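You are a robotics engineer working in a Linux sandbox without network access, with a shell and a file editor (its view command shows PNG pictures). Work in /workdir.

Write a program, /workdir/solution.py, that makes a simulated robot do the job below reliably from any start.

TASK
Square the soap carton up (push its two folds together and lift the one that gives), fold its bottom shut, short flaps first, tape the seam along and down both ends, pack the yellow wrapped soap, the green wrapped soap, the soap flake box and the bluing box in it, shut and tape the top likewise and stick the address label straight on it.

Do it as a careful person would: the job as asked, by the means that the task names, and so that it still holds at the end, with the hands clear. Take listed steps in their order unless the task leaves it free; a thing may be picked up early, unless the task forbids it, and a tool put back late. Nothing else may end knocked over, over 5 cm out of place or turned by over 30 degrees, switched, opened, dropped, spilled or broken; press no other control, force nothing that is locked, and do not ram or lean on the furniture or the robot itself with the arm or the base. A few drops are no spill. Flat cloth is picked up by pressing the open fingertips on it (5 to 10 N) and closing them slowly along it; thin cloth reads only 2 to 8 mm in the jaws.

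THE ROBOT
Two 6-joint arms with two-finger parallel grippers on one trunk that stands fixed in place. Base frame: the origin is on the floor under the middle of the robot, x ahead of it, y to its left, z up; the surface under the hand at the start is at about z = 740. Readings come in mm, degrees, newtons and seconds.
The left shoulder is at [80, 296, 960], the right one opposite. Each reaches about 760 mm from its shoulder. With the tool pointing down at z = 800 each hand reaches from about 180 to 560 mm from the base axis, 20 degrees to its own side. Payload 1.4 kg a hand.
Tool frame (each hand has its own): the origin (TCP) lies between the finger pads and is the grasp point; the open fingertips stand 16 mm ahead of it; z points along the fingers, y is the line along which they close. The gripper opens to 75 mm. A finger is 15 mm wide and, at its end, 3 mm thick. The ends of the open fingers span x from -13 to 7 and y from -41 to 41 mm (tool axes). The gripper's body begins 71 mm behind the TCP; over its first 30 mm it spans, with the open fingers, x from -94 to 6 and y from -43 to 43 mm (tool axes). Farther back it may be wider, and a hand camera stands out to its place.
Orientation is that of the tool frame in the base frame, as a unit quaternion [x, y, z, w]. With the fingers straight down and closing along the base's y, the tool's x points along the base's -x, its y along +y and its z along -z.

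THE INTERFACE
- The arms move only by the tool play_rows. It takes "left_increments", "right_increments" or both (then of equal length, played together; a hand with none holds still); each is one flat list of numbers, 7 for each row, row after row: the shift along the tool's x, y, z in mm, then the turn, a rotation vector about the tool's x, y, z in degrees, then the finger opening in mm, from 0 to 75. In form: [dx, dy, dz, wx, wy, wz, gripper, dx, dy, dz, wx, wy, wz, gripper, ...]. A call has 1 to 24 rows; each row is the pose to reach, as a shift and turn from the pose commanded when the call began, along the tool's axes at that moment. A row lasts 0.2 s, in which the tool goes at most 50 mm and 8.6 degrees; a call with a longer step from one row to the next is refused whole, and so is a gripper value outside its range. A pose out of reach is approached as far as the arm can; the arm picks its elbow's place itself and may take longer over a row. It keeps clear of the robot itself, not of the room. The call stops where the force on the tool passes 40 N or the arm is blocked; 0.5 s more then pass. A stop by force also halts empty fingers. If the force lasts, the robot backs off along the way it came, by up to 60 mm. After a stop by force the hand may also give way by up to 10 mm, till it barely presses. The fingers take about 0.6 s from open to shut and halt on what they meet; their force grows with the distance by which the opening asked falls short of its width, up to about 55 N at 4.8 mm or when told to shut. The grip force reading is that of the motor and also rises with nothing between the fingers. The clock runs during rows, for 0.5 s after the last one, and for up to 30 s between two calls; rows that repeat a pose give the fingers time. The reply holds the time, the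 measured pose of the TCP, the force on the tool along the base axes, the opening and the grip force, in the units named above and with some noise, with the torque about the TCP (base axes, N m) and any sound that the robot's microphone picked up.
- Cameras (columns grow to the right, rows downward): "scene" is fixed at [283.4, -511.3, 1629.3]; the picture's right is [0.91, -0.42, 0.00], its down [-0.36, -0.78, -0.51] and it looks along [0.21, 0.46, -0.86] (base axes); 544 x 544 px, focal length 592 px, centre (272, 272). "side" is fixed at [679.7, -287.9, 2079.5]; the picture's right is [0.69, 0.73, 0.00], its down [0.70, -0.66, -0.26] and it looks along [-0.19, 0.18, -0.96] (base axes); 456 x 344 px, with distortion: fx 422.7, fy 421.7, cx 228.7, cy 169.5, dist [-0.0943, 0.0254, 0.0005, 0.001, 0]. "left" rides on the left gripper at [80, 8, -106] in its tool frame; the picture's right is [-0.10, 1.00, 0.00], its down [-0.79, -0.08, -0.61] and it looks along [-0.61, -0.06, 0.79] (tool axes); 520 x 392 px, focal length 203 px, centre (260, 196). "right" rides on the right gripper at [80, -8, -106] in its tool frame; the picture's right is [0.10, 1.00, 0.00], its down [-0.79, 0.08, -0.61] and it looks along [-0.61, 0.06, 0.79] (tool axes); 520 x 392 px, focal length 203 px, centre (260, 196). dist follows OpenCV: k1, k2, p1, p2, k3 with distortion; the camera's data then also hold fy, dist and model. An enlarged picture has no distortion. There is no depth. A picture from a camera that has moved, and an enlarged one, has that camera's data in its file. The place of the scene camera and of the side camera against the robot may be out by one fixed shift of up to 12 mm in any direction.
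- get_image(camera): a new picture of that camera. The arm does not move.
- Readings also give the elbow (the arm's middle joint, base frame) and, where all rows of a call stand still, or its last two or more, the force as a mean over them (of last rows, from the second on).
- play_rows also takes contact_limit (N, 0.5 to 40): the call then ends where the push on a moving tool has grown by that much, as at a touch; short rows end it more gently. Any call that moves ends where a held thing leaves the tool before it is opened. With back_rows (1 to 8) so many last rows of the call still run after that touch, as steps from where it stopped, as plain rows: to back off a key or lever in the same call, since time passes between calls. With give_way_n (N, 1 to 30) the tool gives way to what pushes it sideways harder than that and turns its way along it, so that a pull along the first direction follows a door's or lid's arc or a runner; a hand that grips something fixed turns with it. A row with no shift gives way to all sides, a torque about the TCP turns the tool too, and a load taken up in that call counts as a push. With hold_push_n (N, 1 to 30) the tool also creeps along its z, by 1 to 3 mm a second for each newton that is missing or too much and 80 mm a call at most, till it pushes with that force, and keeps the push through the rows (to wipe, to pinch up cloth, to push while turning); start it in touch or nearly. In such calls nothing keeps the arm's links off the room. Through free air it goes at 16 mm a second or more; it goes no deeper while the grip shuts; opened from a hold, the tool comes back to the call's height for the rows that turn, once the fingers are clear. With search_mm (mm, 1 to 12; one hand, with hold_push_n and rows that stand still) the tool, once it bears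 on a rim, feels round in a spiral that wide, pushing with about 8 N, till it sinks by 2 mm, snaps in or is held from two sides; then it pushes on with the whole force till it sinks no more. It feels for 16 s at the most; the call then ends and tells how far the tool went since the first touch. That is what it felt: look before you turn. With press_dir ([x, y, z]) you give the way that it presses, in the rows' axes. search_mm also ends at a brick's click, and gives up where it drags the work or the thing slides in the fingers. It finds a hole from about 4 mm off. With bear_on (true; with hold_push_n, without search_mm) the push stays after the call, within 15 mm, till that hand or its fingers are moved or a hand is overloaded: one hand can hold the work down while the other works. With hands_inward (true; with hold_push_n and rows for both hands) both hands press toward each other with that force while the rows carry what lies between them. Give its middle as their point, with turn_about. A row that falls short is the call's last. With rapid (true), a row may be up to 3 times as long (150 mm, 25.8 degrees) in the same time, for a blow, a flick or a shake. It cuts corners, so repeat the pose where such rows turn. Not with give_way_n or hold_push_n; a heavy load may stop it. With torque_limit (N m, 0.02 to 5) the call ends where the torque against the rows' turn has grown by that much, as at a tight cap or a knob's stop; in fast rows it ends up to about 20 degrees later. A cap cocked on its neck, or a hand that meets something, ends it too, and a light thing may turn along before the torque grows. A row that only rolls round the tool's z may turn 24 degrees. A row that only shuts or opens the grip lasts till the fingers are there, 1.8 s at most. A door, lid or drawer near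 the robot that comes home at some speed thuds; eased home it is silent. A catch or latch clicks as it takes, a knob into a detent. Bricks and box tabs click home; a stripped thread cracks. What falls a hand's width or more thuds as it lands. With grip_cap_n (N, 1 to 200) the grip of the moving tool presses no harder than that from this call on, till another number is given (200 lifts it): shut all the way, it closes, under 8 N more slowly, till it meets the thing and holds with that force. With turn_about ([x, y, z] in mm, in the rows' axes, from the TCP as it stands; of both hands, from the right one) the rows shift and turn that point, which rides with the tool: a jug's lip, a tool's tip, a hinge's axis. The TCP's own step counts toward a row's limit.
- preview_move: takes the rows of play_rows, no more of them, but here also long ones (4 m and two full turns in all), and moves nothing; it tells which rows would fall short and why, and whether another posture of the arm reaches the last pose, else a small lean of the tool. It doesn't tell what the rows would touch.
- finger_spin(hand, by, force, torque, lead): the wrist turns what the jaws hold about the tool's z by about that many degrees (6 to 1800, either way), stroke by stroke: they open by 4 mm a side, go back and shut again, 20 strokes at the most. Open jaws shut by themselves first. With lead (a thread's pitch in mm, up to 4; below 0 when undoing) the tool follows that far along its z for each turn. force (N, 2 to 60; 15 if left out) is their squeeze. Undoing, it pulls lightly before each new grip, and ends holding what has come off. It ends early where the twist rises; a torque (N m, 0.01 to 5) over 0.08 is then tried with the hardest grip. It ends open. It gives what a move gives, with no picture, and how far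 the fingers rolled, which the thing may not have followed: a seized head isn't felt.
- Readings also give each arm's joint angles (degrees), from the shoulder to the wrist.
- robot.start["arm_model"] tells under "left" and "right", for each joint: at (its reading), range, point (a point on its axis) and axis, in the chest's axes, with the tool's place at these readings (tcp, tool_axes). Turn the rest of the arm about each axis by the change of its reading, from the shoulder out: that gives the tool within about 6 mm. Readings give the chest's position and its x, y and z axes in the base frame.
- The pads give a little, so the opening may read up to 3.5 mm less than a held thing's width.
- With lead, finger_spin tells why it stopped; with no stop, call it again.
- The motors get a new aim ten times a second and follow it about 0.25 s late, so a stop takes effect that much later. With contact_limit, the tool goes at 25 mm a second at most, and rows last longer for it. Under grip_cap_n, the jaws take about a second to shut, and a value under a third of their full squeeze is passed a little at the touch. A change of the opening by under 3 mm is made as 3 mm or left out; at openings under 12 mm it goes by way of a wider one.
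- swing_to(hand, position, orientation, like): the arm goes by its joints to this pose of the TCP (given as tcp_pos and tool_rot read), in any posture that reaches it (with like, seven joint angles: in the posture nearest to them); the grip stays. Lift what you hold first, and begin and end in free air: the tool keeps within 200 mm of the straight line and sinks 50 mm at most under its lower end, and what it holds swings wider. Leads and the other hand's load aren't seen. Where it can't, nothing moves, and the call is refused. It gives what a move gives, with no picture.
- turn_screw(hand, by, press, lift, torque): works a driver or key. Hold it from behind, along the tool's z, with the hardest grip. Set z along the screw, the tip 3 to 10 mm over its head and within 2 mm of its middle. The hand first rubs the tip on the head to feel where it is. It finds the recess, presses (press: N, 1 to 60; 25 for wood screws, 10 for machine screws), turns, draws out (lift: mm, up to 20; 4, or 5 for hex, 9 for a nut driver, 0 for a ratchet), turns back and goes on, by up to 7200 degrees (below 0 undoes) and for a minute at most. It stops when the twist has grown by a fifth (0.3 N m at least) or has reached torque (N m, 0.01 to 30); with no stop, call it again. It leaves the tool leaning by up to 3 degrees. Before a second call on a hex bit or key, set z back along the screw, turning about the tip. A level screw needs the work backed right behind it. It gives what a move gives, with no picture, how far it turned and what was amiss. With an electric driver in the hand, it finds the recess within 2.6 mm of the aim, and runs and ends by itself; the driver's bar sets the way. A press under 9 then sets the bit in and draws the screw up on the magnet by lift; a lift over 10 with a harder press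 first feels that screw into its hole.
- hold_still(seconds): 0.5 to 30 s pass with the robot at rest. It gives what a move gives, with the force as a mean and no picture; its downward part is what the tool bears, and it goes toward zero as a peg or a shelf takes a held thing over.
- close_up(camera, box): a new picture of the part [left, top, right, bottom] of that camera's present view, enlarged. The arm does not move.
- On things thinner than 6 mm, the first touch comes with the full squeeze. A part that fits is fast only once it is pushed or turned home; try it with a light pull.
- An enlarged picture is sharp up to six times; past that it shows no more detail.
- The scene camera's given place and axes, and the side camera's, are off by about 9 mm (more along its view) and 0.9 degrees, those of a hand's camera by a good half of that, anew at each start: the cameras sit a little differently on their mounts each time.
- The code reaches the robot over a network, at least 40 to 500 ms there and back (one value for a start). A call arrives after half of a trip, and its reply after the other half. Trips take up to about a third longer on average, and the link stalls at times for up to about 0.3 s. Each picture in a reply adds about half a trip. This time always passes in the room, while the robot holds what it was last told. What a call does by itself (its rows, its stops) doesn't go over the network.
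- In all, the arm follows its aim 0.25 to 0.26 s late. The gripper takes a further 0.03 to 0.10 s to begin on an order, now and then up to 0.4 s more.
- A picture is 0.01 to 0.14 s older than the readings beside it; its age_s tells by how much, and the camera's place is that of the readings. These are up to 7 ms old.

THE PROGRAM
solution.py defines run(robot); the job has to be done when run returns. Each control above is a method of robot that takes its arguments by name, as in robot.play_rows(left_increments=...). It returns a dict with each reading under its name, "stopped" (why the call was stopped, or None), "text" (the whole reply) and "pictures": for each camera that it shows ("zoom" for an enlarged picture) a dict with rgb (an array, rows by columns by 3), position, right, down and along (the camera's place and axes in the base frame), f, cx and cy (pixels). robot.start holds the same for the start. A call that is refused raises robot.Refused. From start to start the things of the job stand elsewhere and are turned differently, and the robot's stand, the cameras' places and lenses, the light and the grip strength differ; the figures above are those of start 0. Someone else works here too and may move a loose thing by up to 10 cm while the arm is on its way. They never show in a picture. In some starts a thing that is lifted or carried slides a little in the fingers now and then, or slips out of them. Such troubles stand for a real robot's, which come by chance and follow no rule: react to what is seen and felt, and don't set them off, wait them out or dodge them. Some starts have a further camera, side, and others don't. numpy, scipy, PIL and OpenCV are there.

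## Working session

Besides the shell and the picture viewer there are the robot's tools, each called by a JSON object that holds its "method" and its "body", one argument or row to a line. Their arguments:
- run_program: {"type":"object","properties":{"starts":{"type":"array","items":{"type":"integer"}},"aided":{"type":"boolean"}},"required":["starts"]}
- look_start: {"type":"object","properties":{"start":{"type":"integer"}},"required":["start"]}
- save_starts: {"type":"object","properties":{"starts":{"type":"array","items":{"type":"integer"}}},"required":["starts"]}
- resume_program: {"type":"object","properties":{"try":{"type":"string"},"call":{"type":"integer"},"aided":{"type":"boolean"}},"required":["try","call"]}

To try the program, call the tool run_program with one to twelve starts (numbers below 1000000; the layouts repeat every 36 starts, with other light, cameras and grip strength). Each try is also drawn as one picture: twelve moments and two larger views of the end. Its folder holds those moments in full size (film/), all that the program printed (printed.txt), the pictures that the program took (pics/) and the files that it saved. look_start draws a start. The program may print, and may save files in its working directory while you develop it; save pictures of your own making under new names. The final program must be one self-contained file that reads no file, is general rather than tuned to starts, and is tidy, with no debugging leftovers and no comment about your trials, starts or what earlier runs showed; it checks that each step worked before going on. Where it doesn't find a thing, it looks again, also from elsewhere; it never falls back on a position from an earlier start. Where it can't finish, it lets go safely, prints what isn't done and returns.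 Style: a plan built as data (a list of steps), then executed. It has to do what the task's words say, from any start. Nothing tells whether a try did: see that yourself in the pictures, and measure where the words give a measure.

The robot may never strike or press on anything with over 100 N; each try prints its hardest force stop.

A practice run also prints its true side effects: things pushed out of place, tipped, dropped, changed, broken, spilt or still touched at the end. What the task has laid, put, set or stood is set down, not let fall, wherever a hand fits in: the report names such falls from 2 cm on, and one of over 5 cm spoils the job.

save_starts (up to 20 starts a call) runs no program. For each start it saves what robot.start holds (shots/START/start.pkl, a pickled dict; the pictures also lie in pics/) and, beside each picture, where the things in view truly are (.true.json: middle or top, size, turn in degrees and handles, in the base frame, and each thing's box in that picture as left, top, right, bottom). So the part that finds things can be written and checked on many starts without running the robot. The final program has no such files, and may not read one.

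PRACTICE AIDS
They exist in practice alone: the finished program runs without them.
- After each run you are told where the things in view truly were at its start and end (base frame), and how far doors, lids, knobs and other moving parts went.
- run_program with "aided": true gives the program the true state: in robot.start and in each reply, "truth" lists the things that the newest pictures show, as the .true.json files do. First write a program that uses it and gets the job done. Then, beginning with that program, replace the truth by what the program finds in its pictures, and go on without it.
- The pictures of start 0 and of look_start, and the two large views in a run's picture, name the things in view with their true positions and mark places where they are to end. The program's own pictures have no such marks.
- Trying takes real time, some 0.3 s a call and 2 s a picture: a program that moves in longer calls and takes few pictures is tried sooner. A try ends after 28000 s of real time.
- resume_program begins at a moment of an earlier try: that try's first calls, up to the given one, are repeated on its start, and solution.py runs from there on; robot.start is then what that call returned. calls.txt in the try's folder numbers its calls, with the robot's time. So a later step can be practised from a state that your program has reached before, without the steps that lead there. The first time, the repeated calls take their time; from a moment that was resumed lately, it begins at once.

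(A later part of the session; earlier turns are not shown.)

```bash
cd /workdir; cat src/d_rig.py src/f_carton.py src/g_gun.py src/e_plan.py
```

```text
# ---------------------------------------------------------------- moving

class Trouble(Exception):
    """A step did not work out."""


def in_steps(start, goals, step, spin):
    """Rows of poses, by hand, through the goals, no more than step mm and spin degrees apart."""
    rows = []
    for goal in goals:
        far, turned = np.max([start[h].gap(goal[h]) for h in goal], axis=0)
        count = max(1, int(np.ceil(max(far / step, turned / spin) - 1e-6)))
        rows += [{h: start[h].towards(goal[h], (i + 1) / count) for h in goal} for i in range(count)]
        start = goal
    return rows


class Rig:
    """The robot in true coordinates: corrects readings and commands by the calibration."""

    def __init__(self, robot):
        self.robot, self.reply = robot, robot.start
        self.offsets = {h: np.zeros(6) for h in HANDS}
        self.told = {h: self.read(h) for h in HANDS}
        self.aim = {h: self.pose(h) for h in HANDS}
        self.lead = {h: np.zeros(6) for h in HANDS}
        self.led = {h: inverse(h, self.aim[h]) for h in HANDS}
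        self.grip = {h: float(np.clip(round(self.opening(h)), 0, 75)) for h in HANDS}
        self.nominal_mounts = {h: Pose((80, -8 * SIDE[h], -106), tool_axes(
            (-0.6097, 0.0597 * SIDE[h], 0.7902), (0.0974 * SIDE[h], 0.9953, 0))) for h in HANDS}
        self.mounts = dict(self.nominal_mounts)
        self.scene = View(robot.start["pictures"]["scene"], "scene")
        self.casts = dict.fromkeys(CAMERAS, np.zeros(3))
        self.held, self.unsure, self.heard = dict.fromkeys(HANDS, NOTHING), set(), []

    def read(self, hand):
        return Pose(self.reply[hand + "_tcp_pos"], Rotation.from_quat(self.reply[hand + "_tool_rot"]).as_matrix())

    def opening(self, hand):
        return self.reply[hand + "_opening"]

    def to_true(self, hand, pose):
        q = inverse(hand, pose)
        return forward(hand, q + sag(q) + self.offsets[hand])

    def pose(self, hand):
        return self.to_true(hand, self.read(hand))

    def room(self, hand, pose):
        """Degrees that the joints have left to their ends at this pose."""
        q = inverse(hand, pose) - self.offsets[hand]
        return min((q - SAFE_RANGE[:, 0]).min(), (SAFE_RANGE[:, 1] - q).min())

    def adopt(self, calibration):
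        self.offsets, self.mounts = calibration["offsets"], calibration["mounts"]
        self.scene.pose = nudged(self.scene.told, calibration["scene"])
        self.aim = {h: forward(h, self.led[h] + self.offsets[h]) for h in HANDS}

    def balls(self, hand):
        """Balls that cover the whole arm as it stands, with what it holds."""
        pose = self.pose(hand)
        q = inverse(hand, pose)
        return np.vstack([hand_balls(hand, pose, round(self.opening(hand)), q),
                          placed(arm_frames(hand, q)[0], UPPER_BALLS), placed(pose, self.held[hand])])

    def look(self, camera, box=None):
        if box is None:
            picture = self.robot.get_image(camera=camera)["pictures"][camera]
        else:
            picture = self.robot.close_up(camera=camera, box=[int(v) for v in box])["pictures"]["zoom"]
        view = View(picture, camera, self.scene.pose)
        if camera in HANDS:
            tool = view.told @ self.nominal_mounts[camera].inv()
            view.joints = inverse(camera, tool)
            view.pose = self.to_true(camera, tool) @ self.mounts[camera]
        view.cast = self.casts[camera]
        view.mask_out(np.vstack([self.balls(h) for h in HANDS]))
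        return view

    def look_at(self, place, size, cameras=CAMERAS):
        """Views of the space this wide around a place, from those of the cameras that have it before them."""
        views = []
        for camera in cameras:
            if camera in HANDS:
                pose, f, frame = self.pose(camera) @ self.mounts[camera], 203, vec(520, 392)
            else:
                pose, f, frame = self.scene.pose, self.scene.f, 2 * self.scene.centre
            local = pose.inv()(place)
            depth = max(local[2], 1)
            middle, half = frame / 2 + f * local[:2] / depth, frame / frame[1] * f * size / 2 / depth
            if local[2] > 40 and (np.abs(middle - frame / 2) < frame / 2 + 0.4 * half).all():
                low = np.clip(middle - half, 0, frame - 2 * half)
                views.append(self.look(camera, (*low, *low + 2 * half) if half[1] < 0.4 * frame[1] else None))
        return views

    def command(self, hand, pose):
        """The pose to ask for, with the joints led on by as much as their friction holds them back."""
        q = inverse(hand, pose) - self.offsets[hand]
        self.lead[hand] = np.clip(self.lead[hand] + 2.5 * (q - self.led[hand]), -FRICTION, FRICTION)
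        self.led[hand] = q
        return forward(hand, np.clip(q - sag(q) + self.lead[hand], SAFE_RANGE[:, 0], SAFE_RANGE[:, 1]))

    def follow(self, paths, grips=None, step=35.0, spin=7.0, rest=0, may_stop=False, **options):
        """Leads one or both hands through lists of poses in step; tells whether they went the whole way."""
        grips = {h: float((grips or {}).get(h, self.grip[h])) for h in paths}
        goals = [{h: path[min(k, len(path) - 1)] for h, path in paths.items()}
                 for k in range(max(len(path) for path in paths.values()))]
        goals = in_steps(self.aim, goals, step, spin)
        rows = in_steps(self.told, [{h: self.command(h, goal[h]) for h in paths} for goal in goals], 49.5, 8.5)
        rows += [rows[-1]] * rest
        self.grip.update(grips)
        for first in range(0, len(rows), 24):
            chunk, increments = rows[first:first + 24], {}
            for h in paths:
                shifts = [self.told[h].inv() @ row[h] for row in chunk]
                increments[h + "_increments"] = [float(v) for s in shifts for v in (*s.p, *turn_of(s.R), grips[h])]
            self.reply = self.robot.play_rows(**increments, **options)
            self.heard += re.findall(r"\w+", " ".join(re.findall(r"heard: (.*)", self.reply["text"])))
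            short = re.search(r"(\w+) hand out of reach.*?row (\d+)", self.reply["text"])
            stopped = self.reply["stopped"] or short and short[0]
            if stopped: log('STOP', [l for l in self.reply["text"].split(chr(10)) if not l.startswith(('left_', 'right_', 'chest', 'time')) and 'allow a turn' not in l])  # DEV
            for h in paths:
                self.told[h], self.aim[h] = chunk[int(short[2]) - 1 if short else -1][h], goals[-1][h]
                dev_lag(self, h)  # DEV
                if stopped:
                    self.aim[h] = self.to_true(h, self.told[h])
            for h in HANDS:
                if self.reply["stopped"] or short and short[1] == h:
                    self.told[h], self.aim[h] = self.read(h), self.pose(h)
                    self.unsure.add(h)
            if stopped and may_stop:
                return False
            if stopped:
                raise Trouble(f"stopped: {stopped}")
        return True

    def both(self, pairs, **options):
        """Leads both hands through a list of poses by hand."""
        self.follow({h: [pair[h] for pair in pairs] for h in HANDS}, **options)

    def wait(self, seconds):
        self.reply = self.robot.hold_still(seconds=seconds)

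    def resync(self, hand):
        """In free air: sets the commanded pose anew, which a call that ended early leaves in doubt."""
        self.aim[hand] = self.pose(hand)
        self.told[hand] = told = self.command(hand, self.aim[hand])
        self.reply = self.robot.swing_to(hand=hand, position=told.p.tolist(), like=self.reply[hand + "_joint angles"],
                                         orientation=Rotation.from_matrix(told.R).as_quat().tolist())
        self.unsure.discard(hand)

    def go(self, hand, *poses, grip=None, **options):
        self.follow({hand: poses}, None if grip is None else {hand: grip}, **options)

    def work_fingers(self, poses, grip, rest=3, **options):
        """Opens or shuts hands at these poses. A stop halts the fingers and lets both arms go slack, so they are told again."""
        aims, grips = {**self.aim, **poses}, {**self.grip, **dict.fromkeys(poses, grip)}
        if not self.follow({h: [poses[h]] for h in poses}, grips, rest=rest, may_stop=True, **options):
            self.follow({h: [aims[h]] for h in HANDS}, grips, step=12, rest=rest, may_stop=True)

    def set_grip(self, hand, grip, rest=3, **options):
        self.work_fingers({hand: self.aim[hand]}, grip, rest, **options)

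    def settle(self, hand, goal, within=1.5, tries=3):
        """Moves the command on until the hand itself stands at the goal."""
        for _ in range(tries):
            at = self.pose(hand)
            far, turned = at.gap(goal)
            aim = self.aim[hand]
            if max(far, turned) < within or aim.gap(at)[0] > 30:
                break
            self.go(hand, Pose(aim.p + 0.9 * (goal.p - at.p), turn(0.9 * turn_of(goal.R @ at.R.T)) @ aim.R), rest=1)

# ---------------------------------------------------------------- the carton

BOARD, FLAP = 3.5, 86.0
HALF_LENGTH, HALF_WIDTH, SHORT_HINGE, LONG_HINGE = 121.75, 86.75, 47.0, 50.5
FLAPS = {"left": (0, 1), "right": (0, -1), "far": (1, 0), "near": (-1, 0)}
LONG_FLAPS = ("far", "near")


def flap_frame(box, flap, angle):
    """Frame on the hinge of an upper flap: x out of its outer face, z up the flap. box is the frame
    of the standing carton: in the middle of its walls, y along the seam to the left, z up."""
    x, y = FLAPS[flap]
    return box @ Pose((x * HALF_WIDTH, y * HALF_LENGTH, LONG_HINGE if x else SHORT_HINGE),
                      rz(heading((x, y))) @ ry(-angle))


def carton_blocks(box, angles, solid=True):
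    """The standing carton as blocks: its walls down to the table, and the upper flaps at these angles."""
    depth = box.p[2] - TABLE
    blocks = [Block(flap_frame(box, f, a) @ Pose((0, 0, FLAP / 2)), (BOARD, 233 if FLAPS[f][0] else 163, FLAP))
              for f, a in angles.items()]
    if solid:
        return blocks + [Block(box @ Pose((0, 0, (SHORT_HINGE - depth) / 2)), (177, 247, SHORT_HINGE + depth))]
    return blocks + [Block(flap_frame(box, f, 0) @ Pose((0, 0, -(depth + 50) / 2)),
                           (BOARD, 247 if FLAPS[f][0] else 177, depth + 50)) for f in FLAPS]


def fingertip(axes, normal, opening=0.0, side=0):
    """The point of a fingertip, in the tool frame, that meets a face with this outward normal."""
    return vec(0.5, side * (opening / 2 + 1), 13.5) - vec(6.5, 1.5, 2.5) * np.tanh(3 * axes.T @ normal)


def touching(axes, point, normal, gap=0.0, opening=0.0, side=0):
    return Pose(point + gap * normal - axes @ fingertip(axes, normal, opening, side), axes)


def on_flap(box, flap, angle, radius, along, axes, gap=0.0, opening=0.0, side=0):
    """The hand with a fingertip on the outer face of a flap; along counts toward the box's x or y."""
    frame = flap_frame(box, flap, angle)
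    point = frame((BOARD / 2, 0, radius)) + along * box.R[:, 1 if FLAPS[flap][0] else 0]
    return touching(axes, point, frame.R[:, 0], gap, opening, side)


def flap_push(box, flap, angle, radius):
    """The force that a flap takes, this far from its hinge, on its way to being shut."""
    moment = (290 if FLAPS[flap][0] else 205) * min(1.0, 0.1 + angle / 60)
    return -moment / radius * flap_frame(box, flap, angle).R[:, 0]


def blend(x, at, knots):
    """Numbers between rows of x, which hold at the knots."""
    return np.array([np.interp(at, knots, column) for column in np.reshape(x, (len(knots), -1)).T])

# ---------------------------------------------------------------- the tape gun

# Its frame: origin in the roller, x from the handle toward the roller, z up as it lies on the table.
ROLLER, ROLL, HANDLE_Y, GUN_WEIGHT, GUN_MIDDLE = 12.0, vec(-106, 58, 0), 30.0, 4.5, vec(-125, 50, 0)
GUN_BALLS = np.array([[0, 0, z, 12] for z in (-17, 0, 17)] + [[-11, 20, z, 6] for z in (-20, 0, 20)]
                     + [[ROLL[0] + 40 * cos(a), ROLL[1] + 40 * sin(a), z, 16] for a in range(0, 360, 40) for z in (-14, 14)]
                     + [[x, HANDLE_Y, 2, 16] for x in (-180, -215, -250, -284)]
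                     + [[x, 8, -24, 6] for x in (-30, -60, -90)], float)


def gun_grasp(back, tilt, flipped):
    """The hand on the handle, in the gun's frame; flipped, its camera looks from over the roll."""
    return Pose((-back, HANDLE_Y, -4), ry(-tilt) @ DOWN @ rz(180 * flipped))


def gun_at(box, along, height, rise):
    """The gun over the seam: roller at this place against the carton's top, handle raised by rise."""
    x = vec(0, -cos(rise), -sin(rise))
    return box @ Pose((0, along, LONG_HINGE + BOARD / 2 + height), np.column_stack([x, np.cross((-1, 0, 0), x), (-1, 0, 0)]))

# ---------------------------------------------------------------- choosing postures

class Stance:
    """Poses of one or both hands at one moment, with the work that their tips may touch.
    Poses that are only commanded, in order to press on something, need to clear nothing but the robot."""

    offsets = dict.fromkeys(HANDS, np.zeros(6))

    def __init__(self, poses, work=(), openings=None, held=(), others=(), commanded=False, apart=25):
        self.poses, self.work, self.openings, self.held = poses, list(work), openings or {}, held
        self.others, self.commanded, self.apart = list(others), commanded, apart


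COMFORT = vec(10, 10, 14, 10, 10, 12)


def own_clearances(hand, q, opening, balls):
    """Clearances to the robot's body: as they are, or as the robot reckons them by its readings if that is less."""
    room, read = clearances(balls, ROBOT), q - Stance.offsets[hand]
    if room.min() > 50:
        return room
    return np.minimum(room, 5 + clearances(hand_balls(hand, forward(hand, read), opening, read), ROBOT))


def strain(stance, obstacles):
    """How far joints and clearances fall short of what is comfortable; all zero if they don't."""
    parts, bodies = [], []
    for hand, pose in stance.poses.items():
        q, opening = inverse(hand, pose), stance.openings.get(hand, 0)
        parts.append(1.5 * (COMFORT - np.minimum(q - SAFE_RANGE[:, 0], SAFE_RANGE[:, 1] - q)))
        bodies.append(hand_balls(hand, pose, opening, q))
        parts.append(14 - own_clearances(hand, q, opening, bodies[-1]))
        if stance.commanded:
            continue
        behind_tips = np.linalg.norm(gripper_balls(opening)[:, [0, 2]] - (0, 15), axis=1)
        wanted = np.r_[np.clip(0.2 * behind_tips - 3, -3, 12), np.full(9, 15)]
        parts.append(wanted - clearances(bodies[-1], stance.work + [TABLE_TOP]))
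        parts.append(14 - clearances(bodies[-1], obstacles + stance.others))
    if len(stance.held):
        parts.append(10 - clearances(stance.held, obstacles + ROBOT))
        bodies[-1] = np.vstack([bodies[-1], stance.held])
    if len(bodies) == 2:
        parts.append(stance.apart - balls_apart(*bodies))
    return np.maximum(np.concatenate(parts), 0)


def worst(stances, obstacles):
    return max(strain(stance, obstacles).max() for stance in stances)


def minimise(residuals, x, rounds=14, longest=1.5):
    """Damped Gauss-Newton steps on the sum of squares; gives the numbers and their residuals."""
    now, damping = residuals(x), 1.0
    for _ in range(rounds):
        slopes = np.array([residuals(x + d) - now for d in 0.02 * np.eye(len(x))]).T / 0.02
        for _ in range(5):
            step = np.linalg.solve(slopes.T @ slopes + damping * np.eye(len(x)), -slopes.T @ now)
            step *= min(1.0, longest / (np.abs(step).max() + 1e-9))
            after = residuals(x + step)
            if after @ after < now @ now:
                break
            damping, longest = 5 * damping, 0.6 * np.abs(step).max()
        else:
            break
        gain, x, now, damping = now @ now - after @ after, x + step, after, damping / 3
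        if gain < 0.3 + 0.01 * (now @ now):
            break
    return x, now


def tune(stances_of, usual, leeway, obstacles=(), starts=()):
    """The numbers near the usual ones for which all stances are comfortable, and the worst strain left."""
    usual, leeway, best = np.array(usual, float), np.array(leeway, float), None

    def residuals(x):
        return np.concatenate([2 * x] + [strain(s, list(obstacles)) for s in stances_of(usual + leeway * x)])

    for first in (usual, *starts):
        x, left = minimise(residuals, (np.array(first) - usual) / leeway)
        if best is None or left @ left < best[0]:
            best = left @ left, usual + leeway * x, left[len(x):].max()
        if best[2] < 3:
            break
    return best[1:]


def leaning(frame, toward, left, spin):
    """Fingers down in a frame, the hand spun about them and then leant along its x and y."""
    return frame.R @ turn((-left, toward, 0)) @ rz(spin) @ DOWN


# ---------------------------------------------------------------- ways through free air

class Space:
    """Tells which joint angles of one arm keep clear of blocks and of the other arm."""

    def __init__(self, rig, hand, blocks, other, opening, held):
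        self.hand, self.blocks, self.other = hand, list(blocks) + ROBOT + [TABLE_TOP], other
        self.opening, self.held = opening, held
        self.low, self.high = (SAFE_RANGE + rig.offsets[hand][:, None] + (2, -2)).T
        self.ends = []

    def balls(self, q):
        pose = forward(self.hand, q)
        return np.vstack([hand_balls(self.hand, pose, self.opening, q), placed(pose, self.held)])

    def room(self, q):
        balls = self.balls(q)
        own = own_clearances(self.hand, q, self.opening, balls[:len(balls) - len(self.held)])
        return min(clearances(balls, self.blocks).min(), own.min(), balls_apart(balls, self.other).min() - 8)

    def free(self, q):
        """Well clear, or near an end of the way and no closer to things than that end is."""
        return self.room(q) >= min([22] + [room - 1.5 + 0.7 * np.abs(q - end).max() for end, room in self.ends])

    def open_between(self, a, b):
        count = int(np.abs((b - a) * JOINT_REACH).sum() / 14) + 2
        return all(self.free(a + (b - a) * share) for share in (0.5 + 0.618 * np.arange(count)) % 1)

    def way(self, start, goal):
        """Joint angles from start to goal, by way of as few and as near postures as can be found."""
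        self.ends = [(q, self.room(q)) for q in (start, goal)]
        if self.open_between(start, goal):
            return [start, goal]
        random = np.random.default_rng(0)
        trees = [[start]], [[goal]]
        for k in range(1500):
            mine, theirs = trees[k % 2], trees[1 - k % 2]
            stem = mine[random.integers(len(mine))]
            spread = random.choice([4, 10, 20]) * vec(0.7, 0.7, 0.7, 1.2, 1.2, 1.5)
            share = random.choice([0, 0.3, 0.5])
            q = np.clip(stem[-1] + share * (theirs[0][0] - stem[-1]) + random.normal(0, spread), self.low, self.high)
            if self.free(q) and self.open_between(stem[-1], q):
                mine.append(stem + [q])
                for branch in sorted(theirs, key=lambda b: np.abs(b[-1] - q).sum())[:2]:
                    if self.open_between(q, branch[-1]):
                        return self.shortened((mine[-1] + branch[::-1])[::1 - 2 * (k % 2)])
        raise Trouble(f"no free way for the {self.hand} hand")

    def shortened(self, way):
        for _ in range(3):
            for i in range(len(way) - 2, 0, -1):
                if self.open_between(way[i - 1], way[i + 1]):
                    del way[i]
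                    continue
                nearer = 0.6 * way[i] + 0.2 * (way[i - 1] + way[i + 1])
                if self.free(nearer) and all(self.open_between(nearer, way[j]) for j in (i - 1, i + 1)):
                    way[i] = nearer
        return way


JOINT_REACH = vec(6, 6, 5, 4, 3, 2)


def row_joints(hand, way, step):
    """Joint angles along a way, one row of motion apart."""
    rows = [way[0]]
    for a, b in zip(way, way[1:]):
        count = int(np.abs(b - a).max() / 0.8) + 1
        fine = [a + (b - a) * (i + 1) / count for i in range(count)]
        for q in fine[:-1]:
            far, turned = forward(hand, rows[-1]).gap(forward(hand, q))
            if far > 0.8 * step or turned > step / 7:
                rows.append(q)
        rows.append(b)
    return rows


def travel(rig, goals, blocks, grips=None, step=44.0, rest=0):
    """Takes one or both hands through free air to their goals, together where that is safe."""
    grips = grips or {}
    for hand in rig.unsure & set(goals):
        rig.resync(hand)
    at = {h: inverse(h, rig.pose(h) if h not in goals else rig.aim[h]) for h in HANDS}
    spaces = {h: Space(rig, h, blocks, None, max(rig.grip[h], grips.get(h, 0)), rig.held[h]) for h in HANDS}
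    ends = {h: inverse(h, goal) for h, goal in goals.items()}
    order = sorted(goals, key=lambda h: -balls_apart(spaces[h].balls(ends[h]), spaces[OTHER[h]].balls(at[OTHER[h]])).min())
    rows = {}
    for hand in order:
        if rig.room(hand, goals[hand]) < -2:
            raise Trouble(f"out of reach for the {hand} hand")
        spaces[hand].other = spaces[OTHER[hand]].balls(at[OTHER[hand]])
        rows[hand] = row_joints(hand, spaces[hand].way(at[hand], ends[hand]), step)
        at[hand] = ends[hand]
    if len(order) == 2:
        first, second = order
        for wait in range(0, len(rows[first]) + 3, 3):
            later = rows[second][:1] * wait + rows[second]
            pairs = [(rows[first][min(k, len(rows[first]) - 1)], q) for k, q in enumerate(later + later[-1:] * len(rows[first]))]
            if all(balls_apart(spaces[first].balls(a), spaces[second].balls(b)).min() > 25 for a, b in pairs):
                break
        rows[second] = later
    rig.follow({h: [forward(h, q) for q in rows[h][1:]] for h in rows}, grips, step=49, spin=8.4, rest=rest)
```

```bash
cd /workdir; cat dev/cv.py; cat dev/replay.py; cat dev/r3.py; ls runs | tail -20; ls runs/081_start1028; cat runs/081_start1028/printed.txt
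```

```text
"""cv.py RUN START:calls ...  -> tiles pictures of these calls (a-b ranges);  cv.py RUN START -l t0 t1 lists the calls"""
import sys, glob, cv2, numpy as np, os
run = sys.argv[1]
def load(start):
    d = '/workdir/runs/%s_start%s/' % (run, start)
    calls = {int(l.split()[0]): (float(l.split()[1]), l.split()[3]) for l in open(d + 'calls.txt') if l[0].isdigit()}
    fs = [f for f in sorted(glob.glob(d + 'pics/*.png'), key=lambda f: int(os.path.basename(f).split('_')[0])) if not os.path.basename(f).startswith('000')]
    return calls, dict(zip([n for n, c in calls.items() if c[1] in ('get_image', 'close_up')], fs))
if len(sys.argv) > 3 and sys.argv[3] == '-l':
    calls, pics = load(sys.argv[2]); a, b = map(float, sys.argv[4:6])
    print(' '.join('%d:%.0f%s' % (n, t, {'play_rows': '', 'get_image': 'I', 'close_up': 'Z'}.get(name, name)) for n, (t, name) in calls.items() if a <= t <= b)); sys.exit()
H = int(os.environ.get('H', 330)); C = int(os.environ.get('C', 4)); ims = []
for arg in sys.argv[2:]:
    start, rs = arg.split(':'); calls, pics = load(start)
    for r in rs.split(','):
        a, b = (r.split('-') * 2)[:2]
        for n in range(int(a), int(b) + 1):
            if n in pics:
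                im = cv2.imread(pics[n]); im = cv2.resize(im, None, fx=H / im.shape[0], fy=H / im.shape[0], interpolation=cv2.INTER_AREA)
                cv2.putText(im, '%s %d %.0fs' % (start, n, calls[n][0]), (4, 16), 0, 0.55, (0, 255, 255), 2); ims.append(im)
rows = [np.hstack(ims[k:k + C]) for k in range(0, len(ims), C)]; W = max(r.shape[1] for r in rows)
cv2.imwrite('/workdir/dev/t.png', np.vstack([np.pad(r, ((0, 0), (0, W - r.shape[1]), (0, 0))) for r in rows])); print(len(ims))
"""Replays the pictures of a clean run: R = Replay('081_start1030'); R.views(239, 240, 241); R.job"""
import json
exec(open('/workdir/dev/lib.py').read())
for _n in ('dev_survey', 'dump', 'dev_carton', 'dev_thing', 'keep'): globals()[_n] = lambda *a, **k: None
def _pic(f):
    d = json.load(open(f[:-4] + '.json')); d['rgb'] = cv2.imread(f)[..., ::-1].copy(); return d
class Replay:
    Refused = KeyError
    def __init__(self, run):
        d = '/workdir/runs/%s/' % run
        self.calls = {int(l.split()[0]): (float(l.split()[1]), l.split()[3]) for l in open(d + 'calls.txt') if l[0].isdigit()}
        fs = [f for f in sorted(glob.glob(d + 'pics/*.png'), key=lambda f: int(os.path.basename(f).split('_')[0])) if not os.path.basename(f).startswith('000')]
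        self.files = dict(zip([n for n, c in self.calls.items() if c[1] in ('get_image', 'close_up')], fs))
        self.start = {'pictures': {c: _pic(d + 'pics/000_%s.png' % c) for c in CAMERAS}}
        self.mount = {h: Pose((80, -8 * SIDE[h], -106), tool_axes((-0.6097, 0.0597 * SIDE[h], 0.7902), (0.0974 * SIDE[h], 0.9953, 0))) for h in HANDS}
        for h in HANDS: self.set(self.start, h, self.start['pictures'][h], 75)
        cache = '/workdir/dev/rp_%s.pkl' % run
        if os.path.exists(cache): self.job = pload(cache, self); return
        job = self.job = Job(self); groups = self.groups()[:6]
        globals()['look_round'], old = (lambda job, postures=0: [v for g in groups for v in self.views(*g, opening=(75, 75))]), look_round
        survey(job); globals()['look_round'] = old; pdump(cache, job, self)
    def groups(self):
        out = []
        for n in self.files:
            if out and out[-1][-1] == n - 1 and self.camera(n, out[-1]) is not None: out[-1].append(n)
            else: out.append([n])
        return out
    def camera(self, n, before=()):
        f = self.files[n]; name = f[:-4].split('_')[-1]; p = vec(*json.load(open(f[:-4] + '.json'))['position'])
        if name == 'zoom':
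            name = 'scene' if math.dist(p, self.start['pictures']['scene']['position']) < 2 else 'right' if 'left' in [self.camera(m, before[:k]) for k, m in enumerate(before)] or p[1] < -170 else 'left'
        order = [CAMERAS.index(self.camera(m, before[:k])) for k, m in enumerate(before)]
        return name if not order or CAMERAS.index(name) > max(order) else None
    def set(self, reply, h, picture, opening):
        tool = View(picture, h).told @ self.mount[h].inv()
        reply.update({h + '_tcp_pos': tool.p, h + '_tool_rot': Rotation.from_matrix(tool.R).as_quat(), h + '_opening': opening, 'time_s': 0})
    def get_image(self, camera): return {'pictures': {camera: self.now[camera]}}
    def views(self, *ns, opening=(0, 0)):
        rig = self.job.rig; rig.reply = dict(rig.reply); self.now = {}
        for k, n in enumerate(ns):
            c = self.camera(n, ns[:k]); self.now[c] = _pic(self.files[n])
            if c in HANDS: self.set(rig.reply, c, self.now[c], opening[HANDS.index(c)])
        return [rig.look(c) for c in self.now]
    def see(self, ns, carton, *flaps, opening=(0, 0), **k):
        job = self.job; job.carton = carton; views = self.views(*ns, opening=opening)
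        job.rig.look_at = lambda *a, **k: views; globals()['stand_back'] = lambda *a: None
        return see_carton(job, *flaps, **k)
exec(open('/workdir/dev/replay.py').read())
import sys
for s in sys.argv[1:]:
    R = Replay('081_start' + s); job = R.job; choose_places(job); job.goods = {}; job.gun = None
    G = R.groups(); singles = [k for k, g in enumerate(G) if len(g) == 1 and R.camera(g[0]) == 'right']
    for n, k in enumerate(singles[::2]):
        if len(G[k - 2]) == 1: continue
        pre, g = G[k - 3], G[k - 2]
        top = R.calls[g[0]][0] > 650
        c = Carton(standing(*job.work.p[:2], 35, top), 90, {**SHUT, 'far': 42, 'near': 42}, SHUT if top else OPEN)
        try: R.see(pre, c, 'far', 'near', opening=(75, 0), reach=56, swing=14)
        except Trouble as t: print(s, pre, t); continue
        before = job.carton; views = R.views(*g, opening=(55, 0))
        c = Carton(before.pose, 90, SHUT, before.lower); sight = Sight(views, c.pose.p, 266, job.obstacles('carton')[len(job.clutter):])
        c.pose = sight.fit(c.model(), c.pose, 16, 5); out = []
        for flap in LONG_FLAPS:
            sc = lambda a: sight.scores(c.flap_model(flap, a), c.pose, np.zeros((1, 3)), 2.1)[0]
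            A = np.arange(-15, 58, 3.0); v = [sc(a) for a in A]
            out.append('%s pre %.0f shut %.0f best %.0f@%.0f -> %.0f' % (flap, before.upper[flap], sc(90), max(v), A[np.argmax(v)], flap_angle(sight, c, flap)))
        print(s, 'top' if top else 'bot', g[0], ' | '.join(out), 'm %.2f' % sight.match(c.model(), c.pose), 'off', np.round(c.pose.gap(before.pose), 1), flush=True)
080_start189
080_start190
080_start191
080_start192
080_start193
080_start194
080_start195
080_start196
081_start1010
081_start1011
081_start1012
081_start1013
081_start1014
081_start1016
081_start1025
081_start1026
081_start1027
081_start1028
081_start1029
081_start1030
calls.txt
film
film.png
pics
printed.txt
solution.py
put the tape gun back: stopped: stopped in row 2 (right hand): the force on the tool passed its limit at 40 N (the readings are from after the stop); the commanded pose is now the measured one
The carton is packed, taped and labelled.
```

```bash
cd /workdir; tail -130 runs/081_start1028/calls.txt | awk '{printf "%s:%s:%s ", $1,$2,$4} END{print ""}'; head -3 runs/081_start1028/calls.txt; ls runs/081_start1028/film; cat src/k_goods.py | head -150
```

```text
498:976.4:get_image 499:979.6:play_rows 500:980.9:play_rows 501:983.0:play_rows 502:986.2:play_rows 503:986.4:close_up 504:986.8:get_image 505:987.1:get_image 506:993.6:play_rows 507:993.9:close_up 508:994.2:get_image 509:997.2:play_rows 510:998.7:play_rows 511:999.8:play_rows 512:1001.0:play_rows 513:1002.4:play_rows 514:1004.3:play_rows 515:1004.5:get_image 516:1007.1:play_rows 517:1013.3:play_rows 518:1015.5:play_rows 519:1015.7:get_image 520:1017.8:play_rows 521:1020.1:play_rows 522:1021.8:play_rows 523:1024.7:play_rows 524:1026.1:play_rows 525:1028.2:play_rows 526:1030.0:play_rows 527:1031.8:play_rows 528:1035.0:play_rows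 529:1037.8:play_rows 530:1043.3:play_rows 531:1045.1:play_rows 532:1047.8:play_rows 533:1049.3:play_rows 534:1051.3:play_rows 535:1052.8:play_rows 536:1054.4:play_rows 537:1055.7:play_rows 538:1057.2:play_rows 539:1059.1:play_rows 540:1062.7:play_rows 541:1068.5:play_rows 542:1070.2:play_rows 543:1071.8:play_rows 544:1073.5:play_rows 545:1075.3:play_rows 546:1076.8:play_rows 547:1082.9:play_rows 548:1084.7:play_rows 549:1084.9:close_up 550:1085.2:close_up 551:1085.6:close_up 552:1087.0:close_up 553:1087.4:close_up 554:1087.7:close_up 555:1091.6:play_rows 556:1091.8:close_up 557:1092.1:get_image 558:1094.9:play_rows 559:1096.2:play_rows 560:1097.4:play_rows 561:1098.5:play_rows 562:1100.1:play_rows 563:1101.3:play_rows 564:1102.2:play_rows 565:1103.1:play_rows 566:1104.7:play_rows 567:1105.7:swing_to 568:1106.6:swing_to 569:1110.2:play_rows 570:1110.4:close_up 571:1110.7:close_up 572:1111.0:close_up 573:1116.1:play_rows 574:1116.3:close_up 575:1116.6:get_image 576:1119.4:play_rows 577:1120.5:play_rows 578:1121.7:play_rows 579:1123.2:play_rows 580:1124.3:play_rows 581:1125.4:play_rows 582:1126.7:play_rows 583:1128.4:play_rows 584:1130.6:play_rows 585:1131.7:play_rows 586:1132.8:play_rows 587:1134.2:play_rows 588:1135.9:play_rows 589:1137.4:play_rows 590:1137.6:close_up 591:1138.0:get_image 592:1143.6:play_rows 593:1143.8:close_up 594:1144.1:close_up 595:1146.8:play_rows 596:1147.9:play_rows 597:1149.7:play_rows 598:1150.8:play_rows 599:1152.9:play_rows 600:1156.7:play_rows 601:1162.5:play_rows 602:1162.8:close_up 603:1163.1:get_image 604:1163.5:get_image 605:1165.9:play_rows 606:1167.0:play_rows 607:1168.1:play_rows 608:1169.2:play_rows 609:1172.2:play_rows 610:1175.5:play_rows 611:1177.0:play_rows 612:1178.3:play_rows 613:1180.3:play_rows 614:1181.4:play_rows 615:1183.9:play_rows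 616:1185.2:play_rows 617:1187.7:play_rows 618:1188.8:play_rows 619:1191.4:play_rows 620:1193.7:play_rows 621:1196.9:play_rows 622:1197.2:close_up 623:1197.5:close_up 624:1197.9:close_up 625:1199.0:close_up 626:1199.4:close_up 627:1199.7:close_up 
1 2.6 s play_rows
2 2.8 s get_image
3 3.2 s get_image
00_0s.png
01_66s.png
02_96s.png
03_140s.png
04_219s.png
05_282s.png
06_392s.png
07_484s.png
08_671s.png
09_919s.png
10_1028s.png
11_1200s.png

# ---------------------------------------------------------------- moving and packing the goods

EASY, FEASIBLE, LIFT = 6.0, 13.0, 62.0
SLOTS, FLOOR = dict(zip(GOODS, (34, -34, 34, -34))), 1.5 * BOARD - LONG_HINGE


def good_grasp(size, along, pitch=0.0):
    return Pose((limited(along, size[0] / 2 - 12), 0, 23 - size[2] / 2), ry(pitch) @ rx(180))


def both_ways(good):
    return [Block(good.pose @ Pose(R=rz(a)), good.size) for a in (0, 180)]


def tipped(good, lean):
    """The pose of one of the goods as it is tipped onto a long edge."""
    return (good.pose @ Pose(R=rx(lean))).shifted(good.size[1] / 2 * abs(sin(lean)) * UP)


def grasp_stances(hand, good, grasp, lean=0.0):
    """At one of the goods and just clear of it."""
    core, pose = Block(good.pose, good.size - (0, 20, 0)), tipped(good, lean) @ grasp
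    return [Stance({hand: p}, [core], {hand: round(good.size[1] + 22)}) for p in (pose, pose.backed(80), pose.shifted(LIFT * UP))]


def slot_of(job, name):
    """Where it is to lie in the carton: two side by side and two on these, clear of the left flap's swing."""
    size, box = job.goods[name].size, job.carton.pose
    place = vec(SLOTS[name], -22, FLOOR + size[2] / 2)
    for below in [good for other, good in job.packed.items() if SLOTS[other] == SLOTS[name]]:
        place[2] += below.size[2]
    return Block(box @ Pose(place, rz(90)), size)


def over_flaps(good):
    """How far above its place it clears the open flaps."""
    return TABLE + 2 * LONG_HINGE + FLAP + 20 - (good.pose.p[2] - good.size[2] / 2)


def slot_stances(job, name, grasp, lean):
    slot = slot_of(job, name)
    walls, pose = carton_blocks(job.carton.pose, job.carton.upper, solid=False), tipped(slot, lean) @ grasp
    return [Stance({"right": pose.shifted(share * over_flaps(slot) * UP)}, walls, {"right": round(slot.size[1] + 8)})
            for share in (0, 0.3, 1)]


def awkwardness(hand, good, obstacles):
    """The strain of taking it in one of the plainest ways."""
    return min(worst(grasp_stances(hand, way, good_grasp(good.size, 12, pitch)), obstacles)
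               for way in both_ways(good) for pitch in (6, 22))


class PickPlan:
    """How a hand takes one of the goods: which way round, where, and leaning how far there and in the carton."""

    def __init__(self, job, name, hand, to_pack=False, carton=None):
        plans = []
        for good in both_ways(job.goods[name]):
            def stances(x):
                grasp = good_grasp(good.size, *x[:2])
                for stance in grasp_stances(hand, good, grasp, limited(x[2], 22)):
                    stance.others = (carton or job.carton).blocks()
                    yield stance
                if to_pack:
                    yield from slot_stances(job, name, grasp, x[3])

            usual = (8 + 4 * to_pack, 4 * to_pack, 0, -SLOTS[name] / 5)
            x, left = tune(stances, usual, (6, 14, 4, 5), job.obstacles(name, "carton"))
            plans.append((left + np.abs(x[1:3]) @ (0.06, 0.25), good, x))
        self.strain, self.good, x = min(plans, key=lambda plan: plan[0])
        self.grasp, self.lean, self.packing_lean = good_grasp(self.good.size, *x[:2]), limited(x[2], 22), x[3]
        log('   plan', name[:6], hand, x, round(self.strain, 1))  # DEV


def search_good(job, name):
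    return search(job, functools.partial(find_good, name=name, others=job.other_goods(name)), name)


def search_carton(job, name):
    """The block of one of the goods if it lies in the open carton."""
    box, slot = job.carton.pose, slot_of(job, name)
    job.travel({"right": (slot.pose @ good_grasp(slot.size, 12, 4)).shifted(over_flaps(slot) * UP)}, {"right": 60}, rest=1)
    levels = [box @ Pose((0, -10, FLOOR + height), rz(90)) for height in (0, 38)[:1 + bool(job.packed)]]
    good, match = fit_good(job.rig.look_at(box.p, 320), name, levels, 72, job.other_goods(name), job.carton.blocks())
    log('   in carton', name, match, good and box.inv()(good.pose.p))  # DEV
    return good if match > THING_MATCH else None


def still_there(job, name, hand):
    """Measures anew where one of the goods lies, and tells whether that is about where it was thought to."""
    good = job.goods[name]
    pose = see_close(job, good_model(GOODS[name][0], good.size), good.pose, 110, hand)
    job.goods[name] = Block(pose, good.size) if pose else search_good(job, name)
    return pose and sum(pose.gap(good.pose)) < 18


def pick(job, name, hand, to_pack=False):
    rig = job.rig
    for _ in range(4):
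        plan = PickPlan(job, name, hand, to_pack)
        good = job.goods[name] = plan.good
        grasp = plan.grasp
        if plan.strain > FEASIBLE + 5:
            raise Trouble(f"no way to take hold of the {name}")
        job.travel({hand: (tipped(good, plan.lean) @ grasp).backed(80)}, {hand: round(good.size[1] + 22)}, rest=2)
        if still_there(job, name, hand):
            break
    else:
        raise Trouble(f"the {name} does not stay in place")
    pose = tipped(job.goods[name], plan.lean)
    close_in(rig, hand, (pose @ grasp).backed(40), pose @ grasp)
    rig.set_grip(hand, 0, rest=6, grip_cap_n=25)
    if rig.opening(hand) < 20:
        raise Trouble(f"the fingers missed the {name}")
    length, width, height = good.size
    balls = np.array([(x, 0, 0, max(width, height) / 2 + 2) for x in np.linspace(-1, 1, 4) * (length / 2 - 16)])
    job.take_up(hand, name, Pose(pose.inv()(rig.pose(hand).p) * (1, 0, 1), grasp.R), balls)
    rig.go(hand, rig.aim[hand].shifted(LIFT * UP), step=18)
    if not -6 < rig.opening(hand) - width < 5:
        raise Trouble(f"the {name} sits askew in the fingers")
    return plan


def close_in(rig, hand, start, pose):
    """Brings the fingers exactly to a pose, straight from a start just before it."""
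    rig.go(hand, start, step=25, rest=1)
    rig.settle(hand, start)
    lag = rig.aim[hand].p - rig.pose(hand).p
    rig.go(hand, pose.shifted(lag * (1, 1, 0)), step=14, rest=1)
    rig.settle(hand, pose, tries=2)


def put(job, hand, place, height, wide, lean=0.0):
    """Sets down what the hand holds, from this high above its place, and withdraws the same way."""
    rig, (name, grasp) = job.rig, job.holding[hand]
    pose, near = tipped(place, lean) @ grasp, min(height, 48)

    def lower(goal, slack, step, rest):
        rig.go(hand, goal, step=step, rest=rest)
        if rig.pose(hand).p[2] > goal.p[2] + slack:
            rig.go(hand, pose.shifted(height * UP), step=25)
            job.lost.update(dict.fromkeys(set(job.goods) - {name}))
            raise Trouble(f"something is in the way of the {name}")

    job.travel({hand: pose.shifted(height * UP)}, step=36, rest=1)
    for above in sorted({max(height - 55, near), near}, reverse=True):
        lower(pose.shifted(above * UP), 18, 25, 1)
    rig.settle(hand, pose.shifted(near * UP), tries=2)
    lag = (rig.aim[hand].p - rig.pose(hand).p) * (1, 1, 0)
```

```bash
cd /workdir; H=400 C=3 python3 dev/cv.py 081 1028:556-557,570,574-575,590
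```

```text
6
```

View /workdir/dev/t.png

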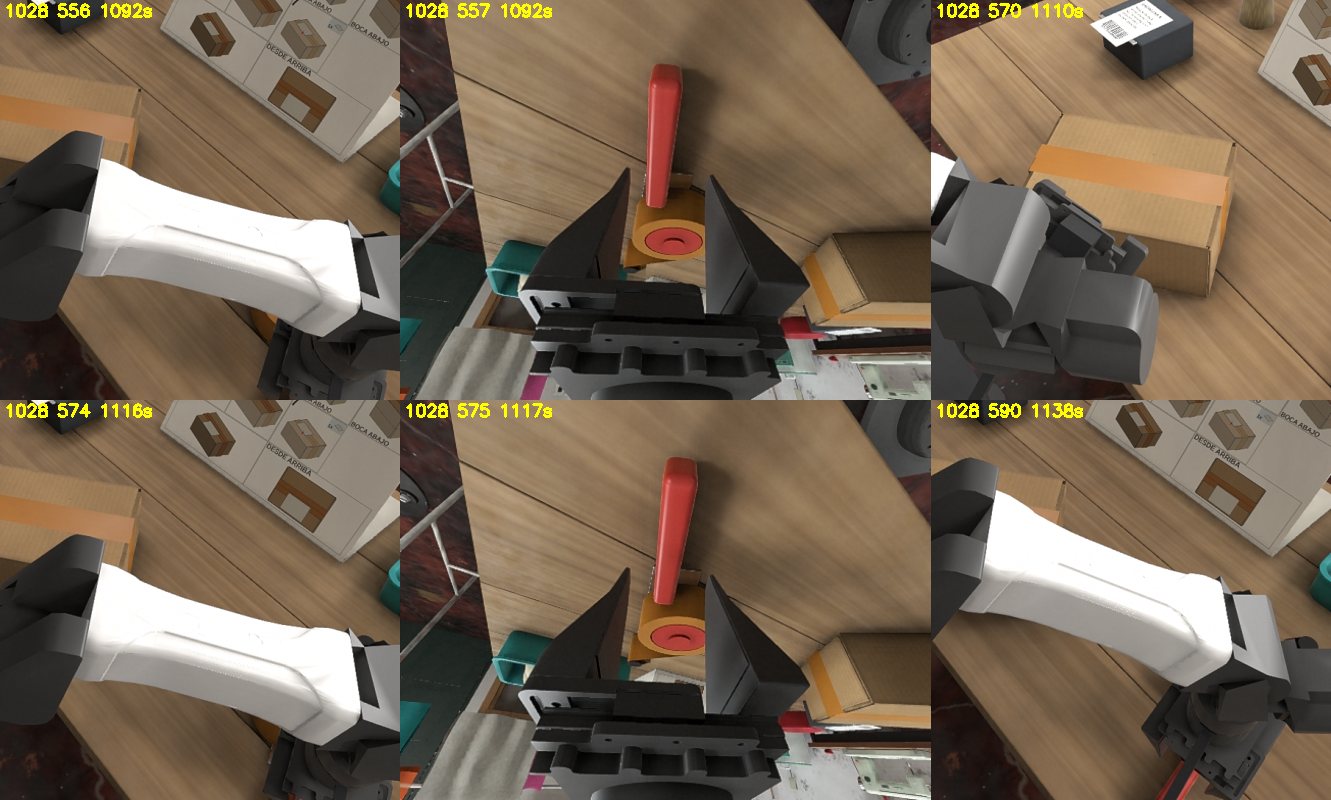

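```bash
cd /workdir; cat runs/081_start1030/printed.txt | head; python3 dev/cv.py 081 1030 -l 430 580; ls runs/081_start1030/film; cat dev/opt.py; cat mk; cat dev/devlib.py 2>/dev/null | head -150; ls dev
```

```text
turn it upright: the carton is not to be seen as it should stand
look again: the carton is not to be seen as it should stand
pack the yellow wrapped soap: the carton is not to be seen as it should stand
look again: the carton is not to be seen as it should stand
pack the yellow wrapped soap: the carton is not to be seen as it should stand
look again: the carton is not to be seen as it should stand
pack the yellow wrapped soap: the carton is not to be seen as it should stand
pack the yellow wrapped soap: no way to take hold of the yellow wrapped soap
pack the yellow wrapped soap: no way to take hold of the yellow wrapped soap
pack the yellow wrapped soap: no way to take hold of the yellow wrapped soap
174:433 175:436 176:436Z 177:437I 178:440 179:442 180:443 181:444 182:446 183:448 184:449 185:451 186:452I 187:455 188:461 189:463 190:463I 191:466 192:468 193:470 194:473 195:474 196:477 197:479 198:481 199:485 200:487 201:493 202:495 203:498 204:500 205:502 206:504 207:506 208:507 209:509 210:511 211:515 212:522 213:523 214:525 215:527 216:529 217:530 218:537 219:538 220:539Z 221:539Z 222:540Z 223:542Z 224:543Z 225:543Z 226:552 227:552Z 228:553I 229:553I 230:557 231:560 232:564 233:567 234:572 235:575 236:576
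00_0s.png
01_31s.png
02_95s.png
03_171s.png
04_252s.png
05_350s.png
06_487s.png
07_650s.png
08_786s.png
09_940s.png
10_1037s.png
11_1186s.png
DEV.stop_on_trouble = 8
#!/bin/sh
cd /workdir; cat src/[a-y]_*.py dev/dbg.py "$@" > solution.py; python3 -m py_compile solution.py; date +%T
007_start0.free
007_start0.trk
007_start21.free
007_start21.trk
ba.py
ba2.py
ba3.py
c1.py
c2.py
c3.py
c4.py
c5.py
c6.py
c7.py
c8.py
c9.py
cache.out
cache.py
cal
ck
ck_old
cv.py
dbg.py
dbg_old.py
dry.py
dry10.pkl
dry14.pkl
dry19.pkl
dry31.pkl
dry35.pkl
dry4.pkl
dry5.pkl
dry9.pkl
dryA.out
dryB.out
e1.py
e10.py
e11.py
e12.py
e13.py
e14.py
e15.py
e16.py
e17.py
e18.py
e19.py
e2.py
e20.py
e21.py
e22.py
e23.py
e24.py
e25.py
e26.py
e27.py
e28.py
e29.py
e3.py
e30.py
e31.py
e32.py
e33.py
e34.py
e35.py
e36.py
e37.py
e38.py
e39.py
e4.py
e40.py
e41.py
e5.py
e6.py
e7.py
e8.py
e9.py
ed.py
f1.py
fa.py
final_a.py
fl.py
fl2.py
g1.py
g10.py
g2.py
g3.py
g4.py
g5.py
g6.py
g7.py
g8.py
g9.py
jobs
k.py
k2.py
k3.py
k4.py
k5.py
kin.py
lb.py
lg
lib.py
lib0.py
log.txt
m0.png
m1.png
m2.png
map.py
mont.py
o1.py
o1.txt
o2.py
o2.txt
o3.py
o5.py
o6.py
opt.py
opt0.py
p1.py
p2.py
p3.py
p4.py
p5.py
p6.py
r1.py
r2.py
r3.py
r3a.txt
r3b.txt
r4.py
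replay.py
rp_081_start1010.pkl
rp_081_start1011.pkl
rp_081_start1012.pkl
rp_081_start1013.pkl
rp_081_start1014.pkl
rp_081_start1016.pkl
rp_081_start1025.pkl
rp_081_start1026.pkl
rp_081_start1027.pkl
rp_081_start1028.pkl
rp_081_start1029.pkl
rp_081_start1030.pkl
s1.py
s2.py
smoke.py
solution_080.py
sq.py
sv
t.png
t1.py
t2.png
t2.py
tile.py
tips.py
tn.py
tp.py
truth.py
unused.py
v1.py
v2.py
v3.py
v4.py
v5.py
vlib.py
x1.py
x2.py
x3.py
yaws.py
```

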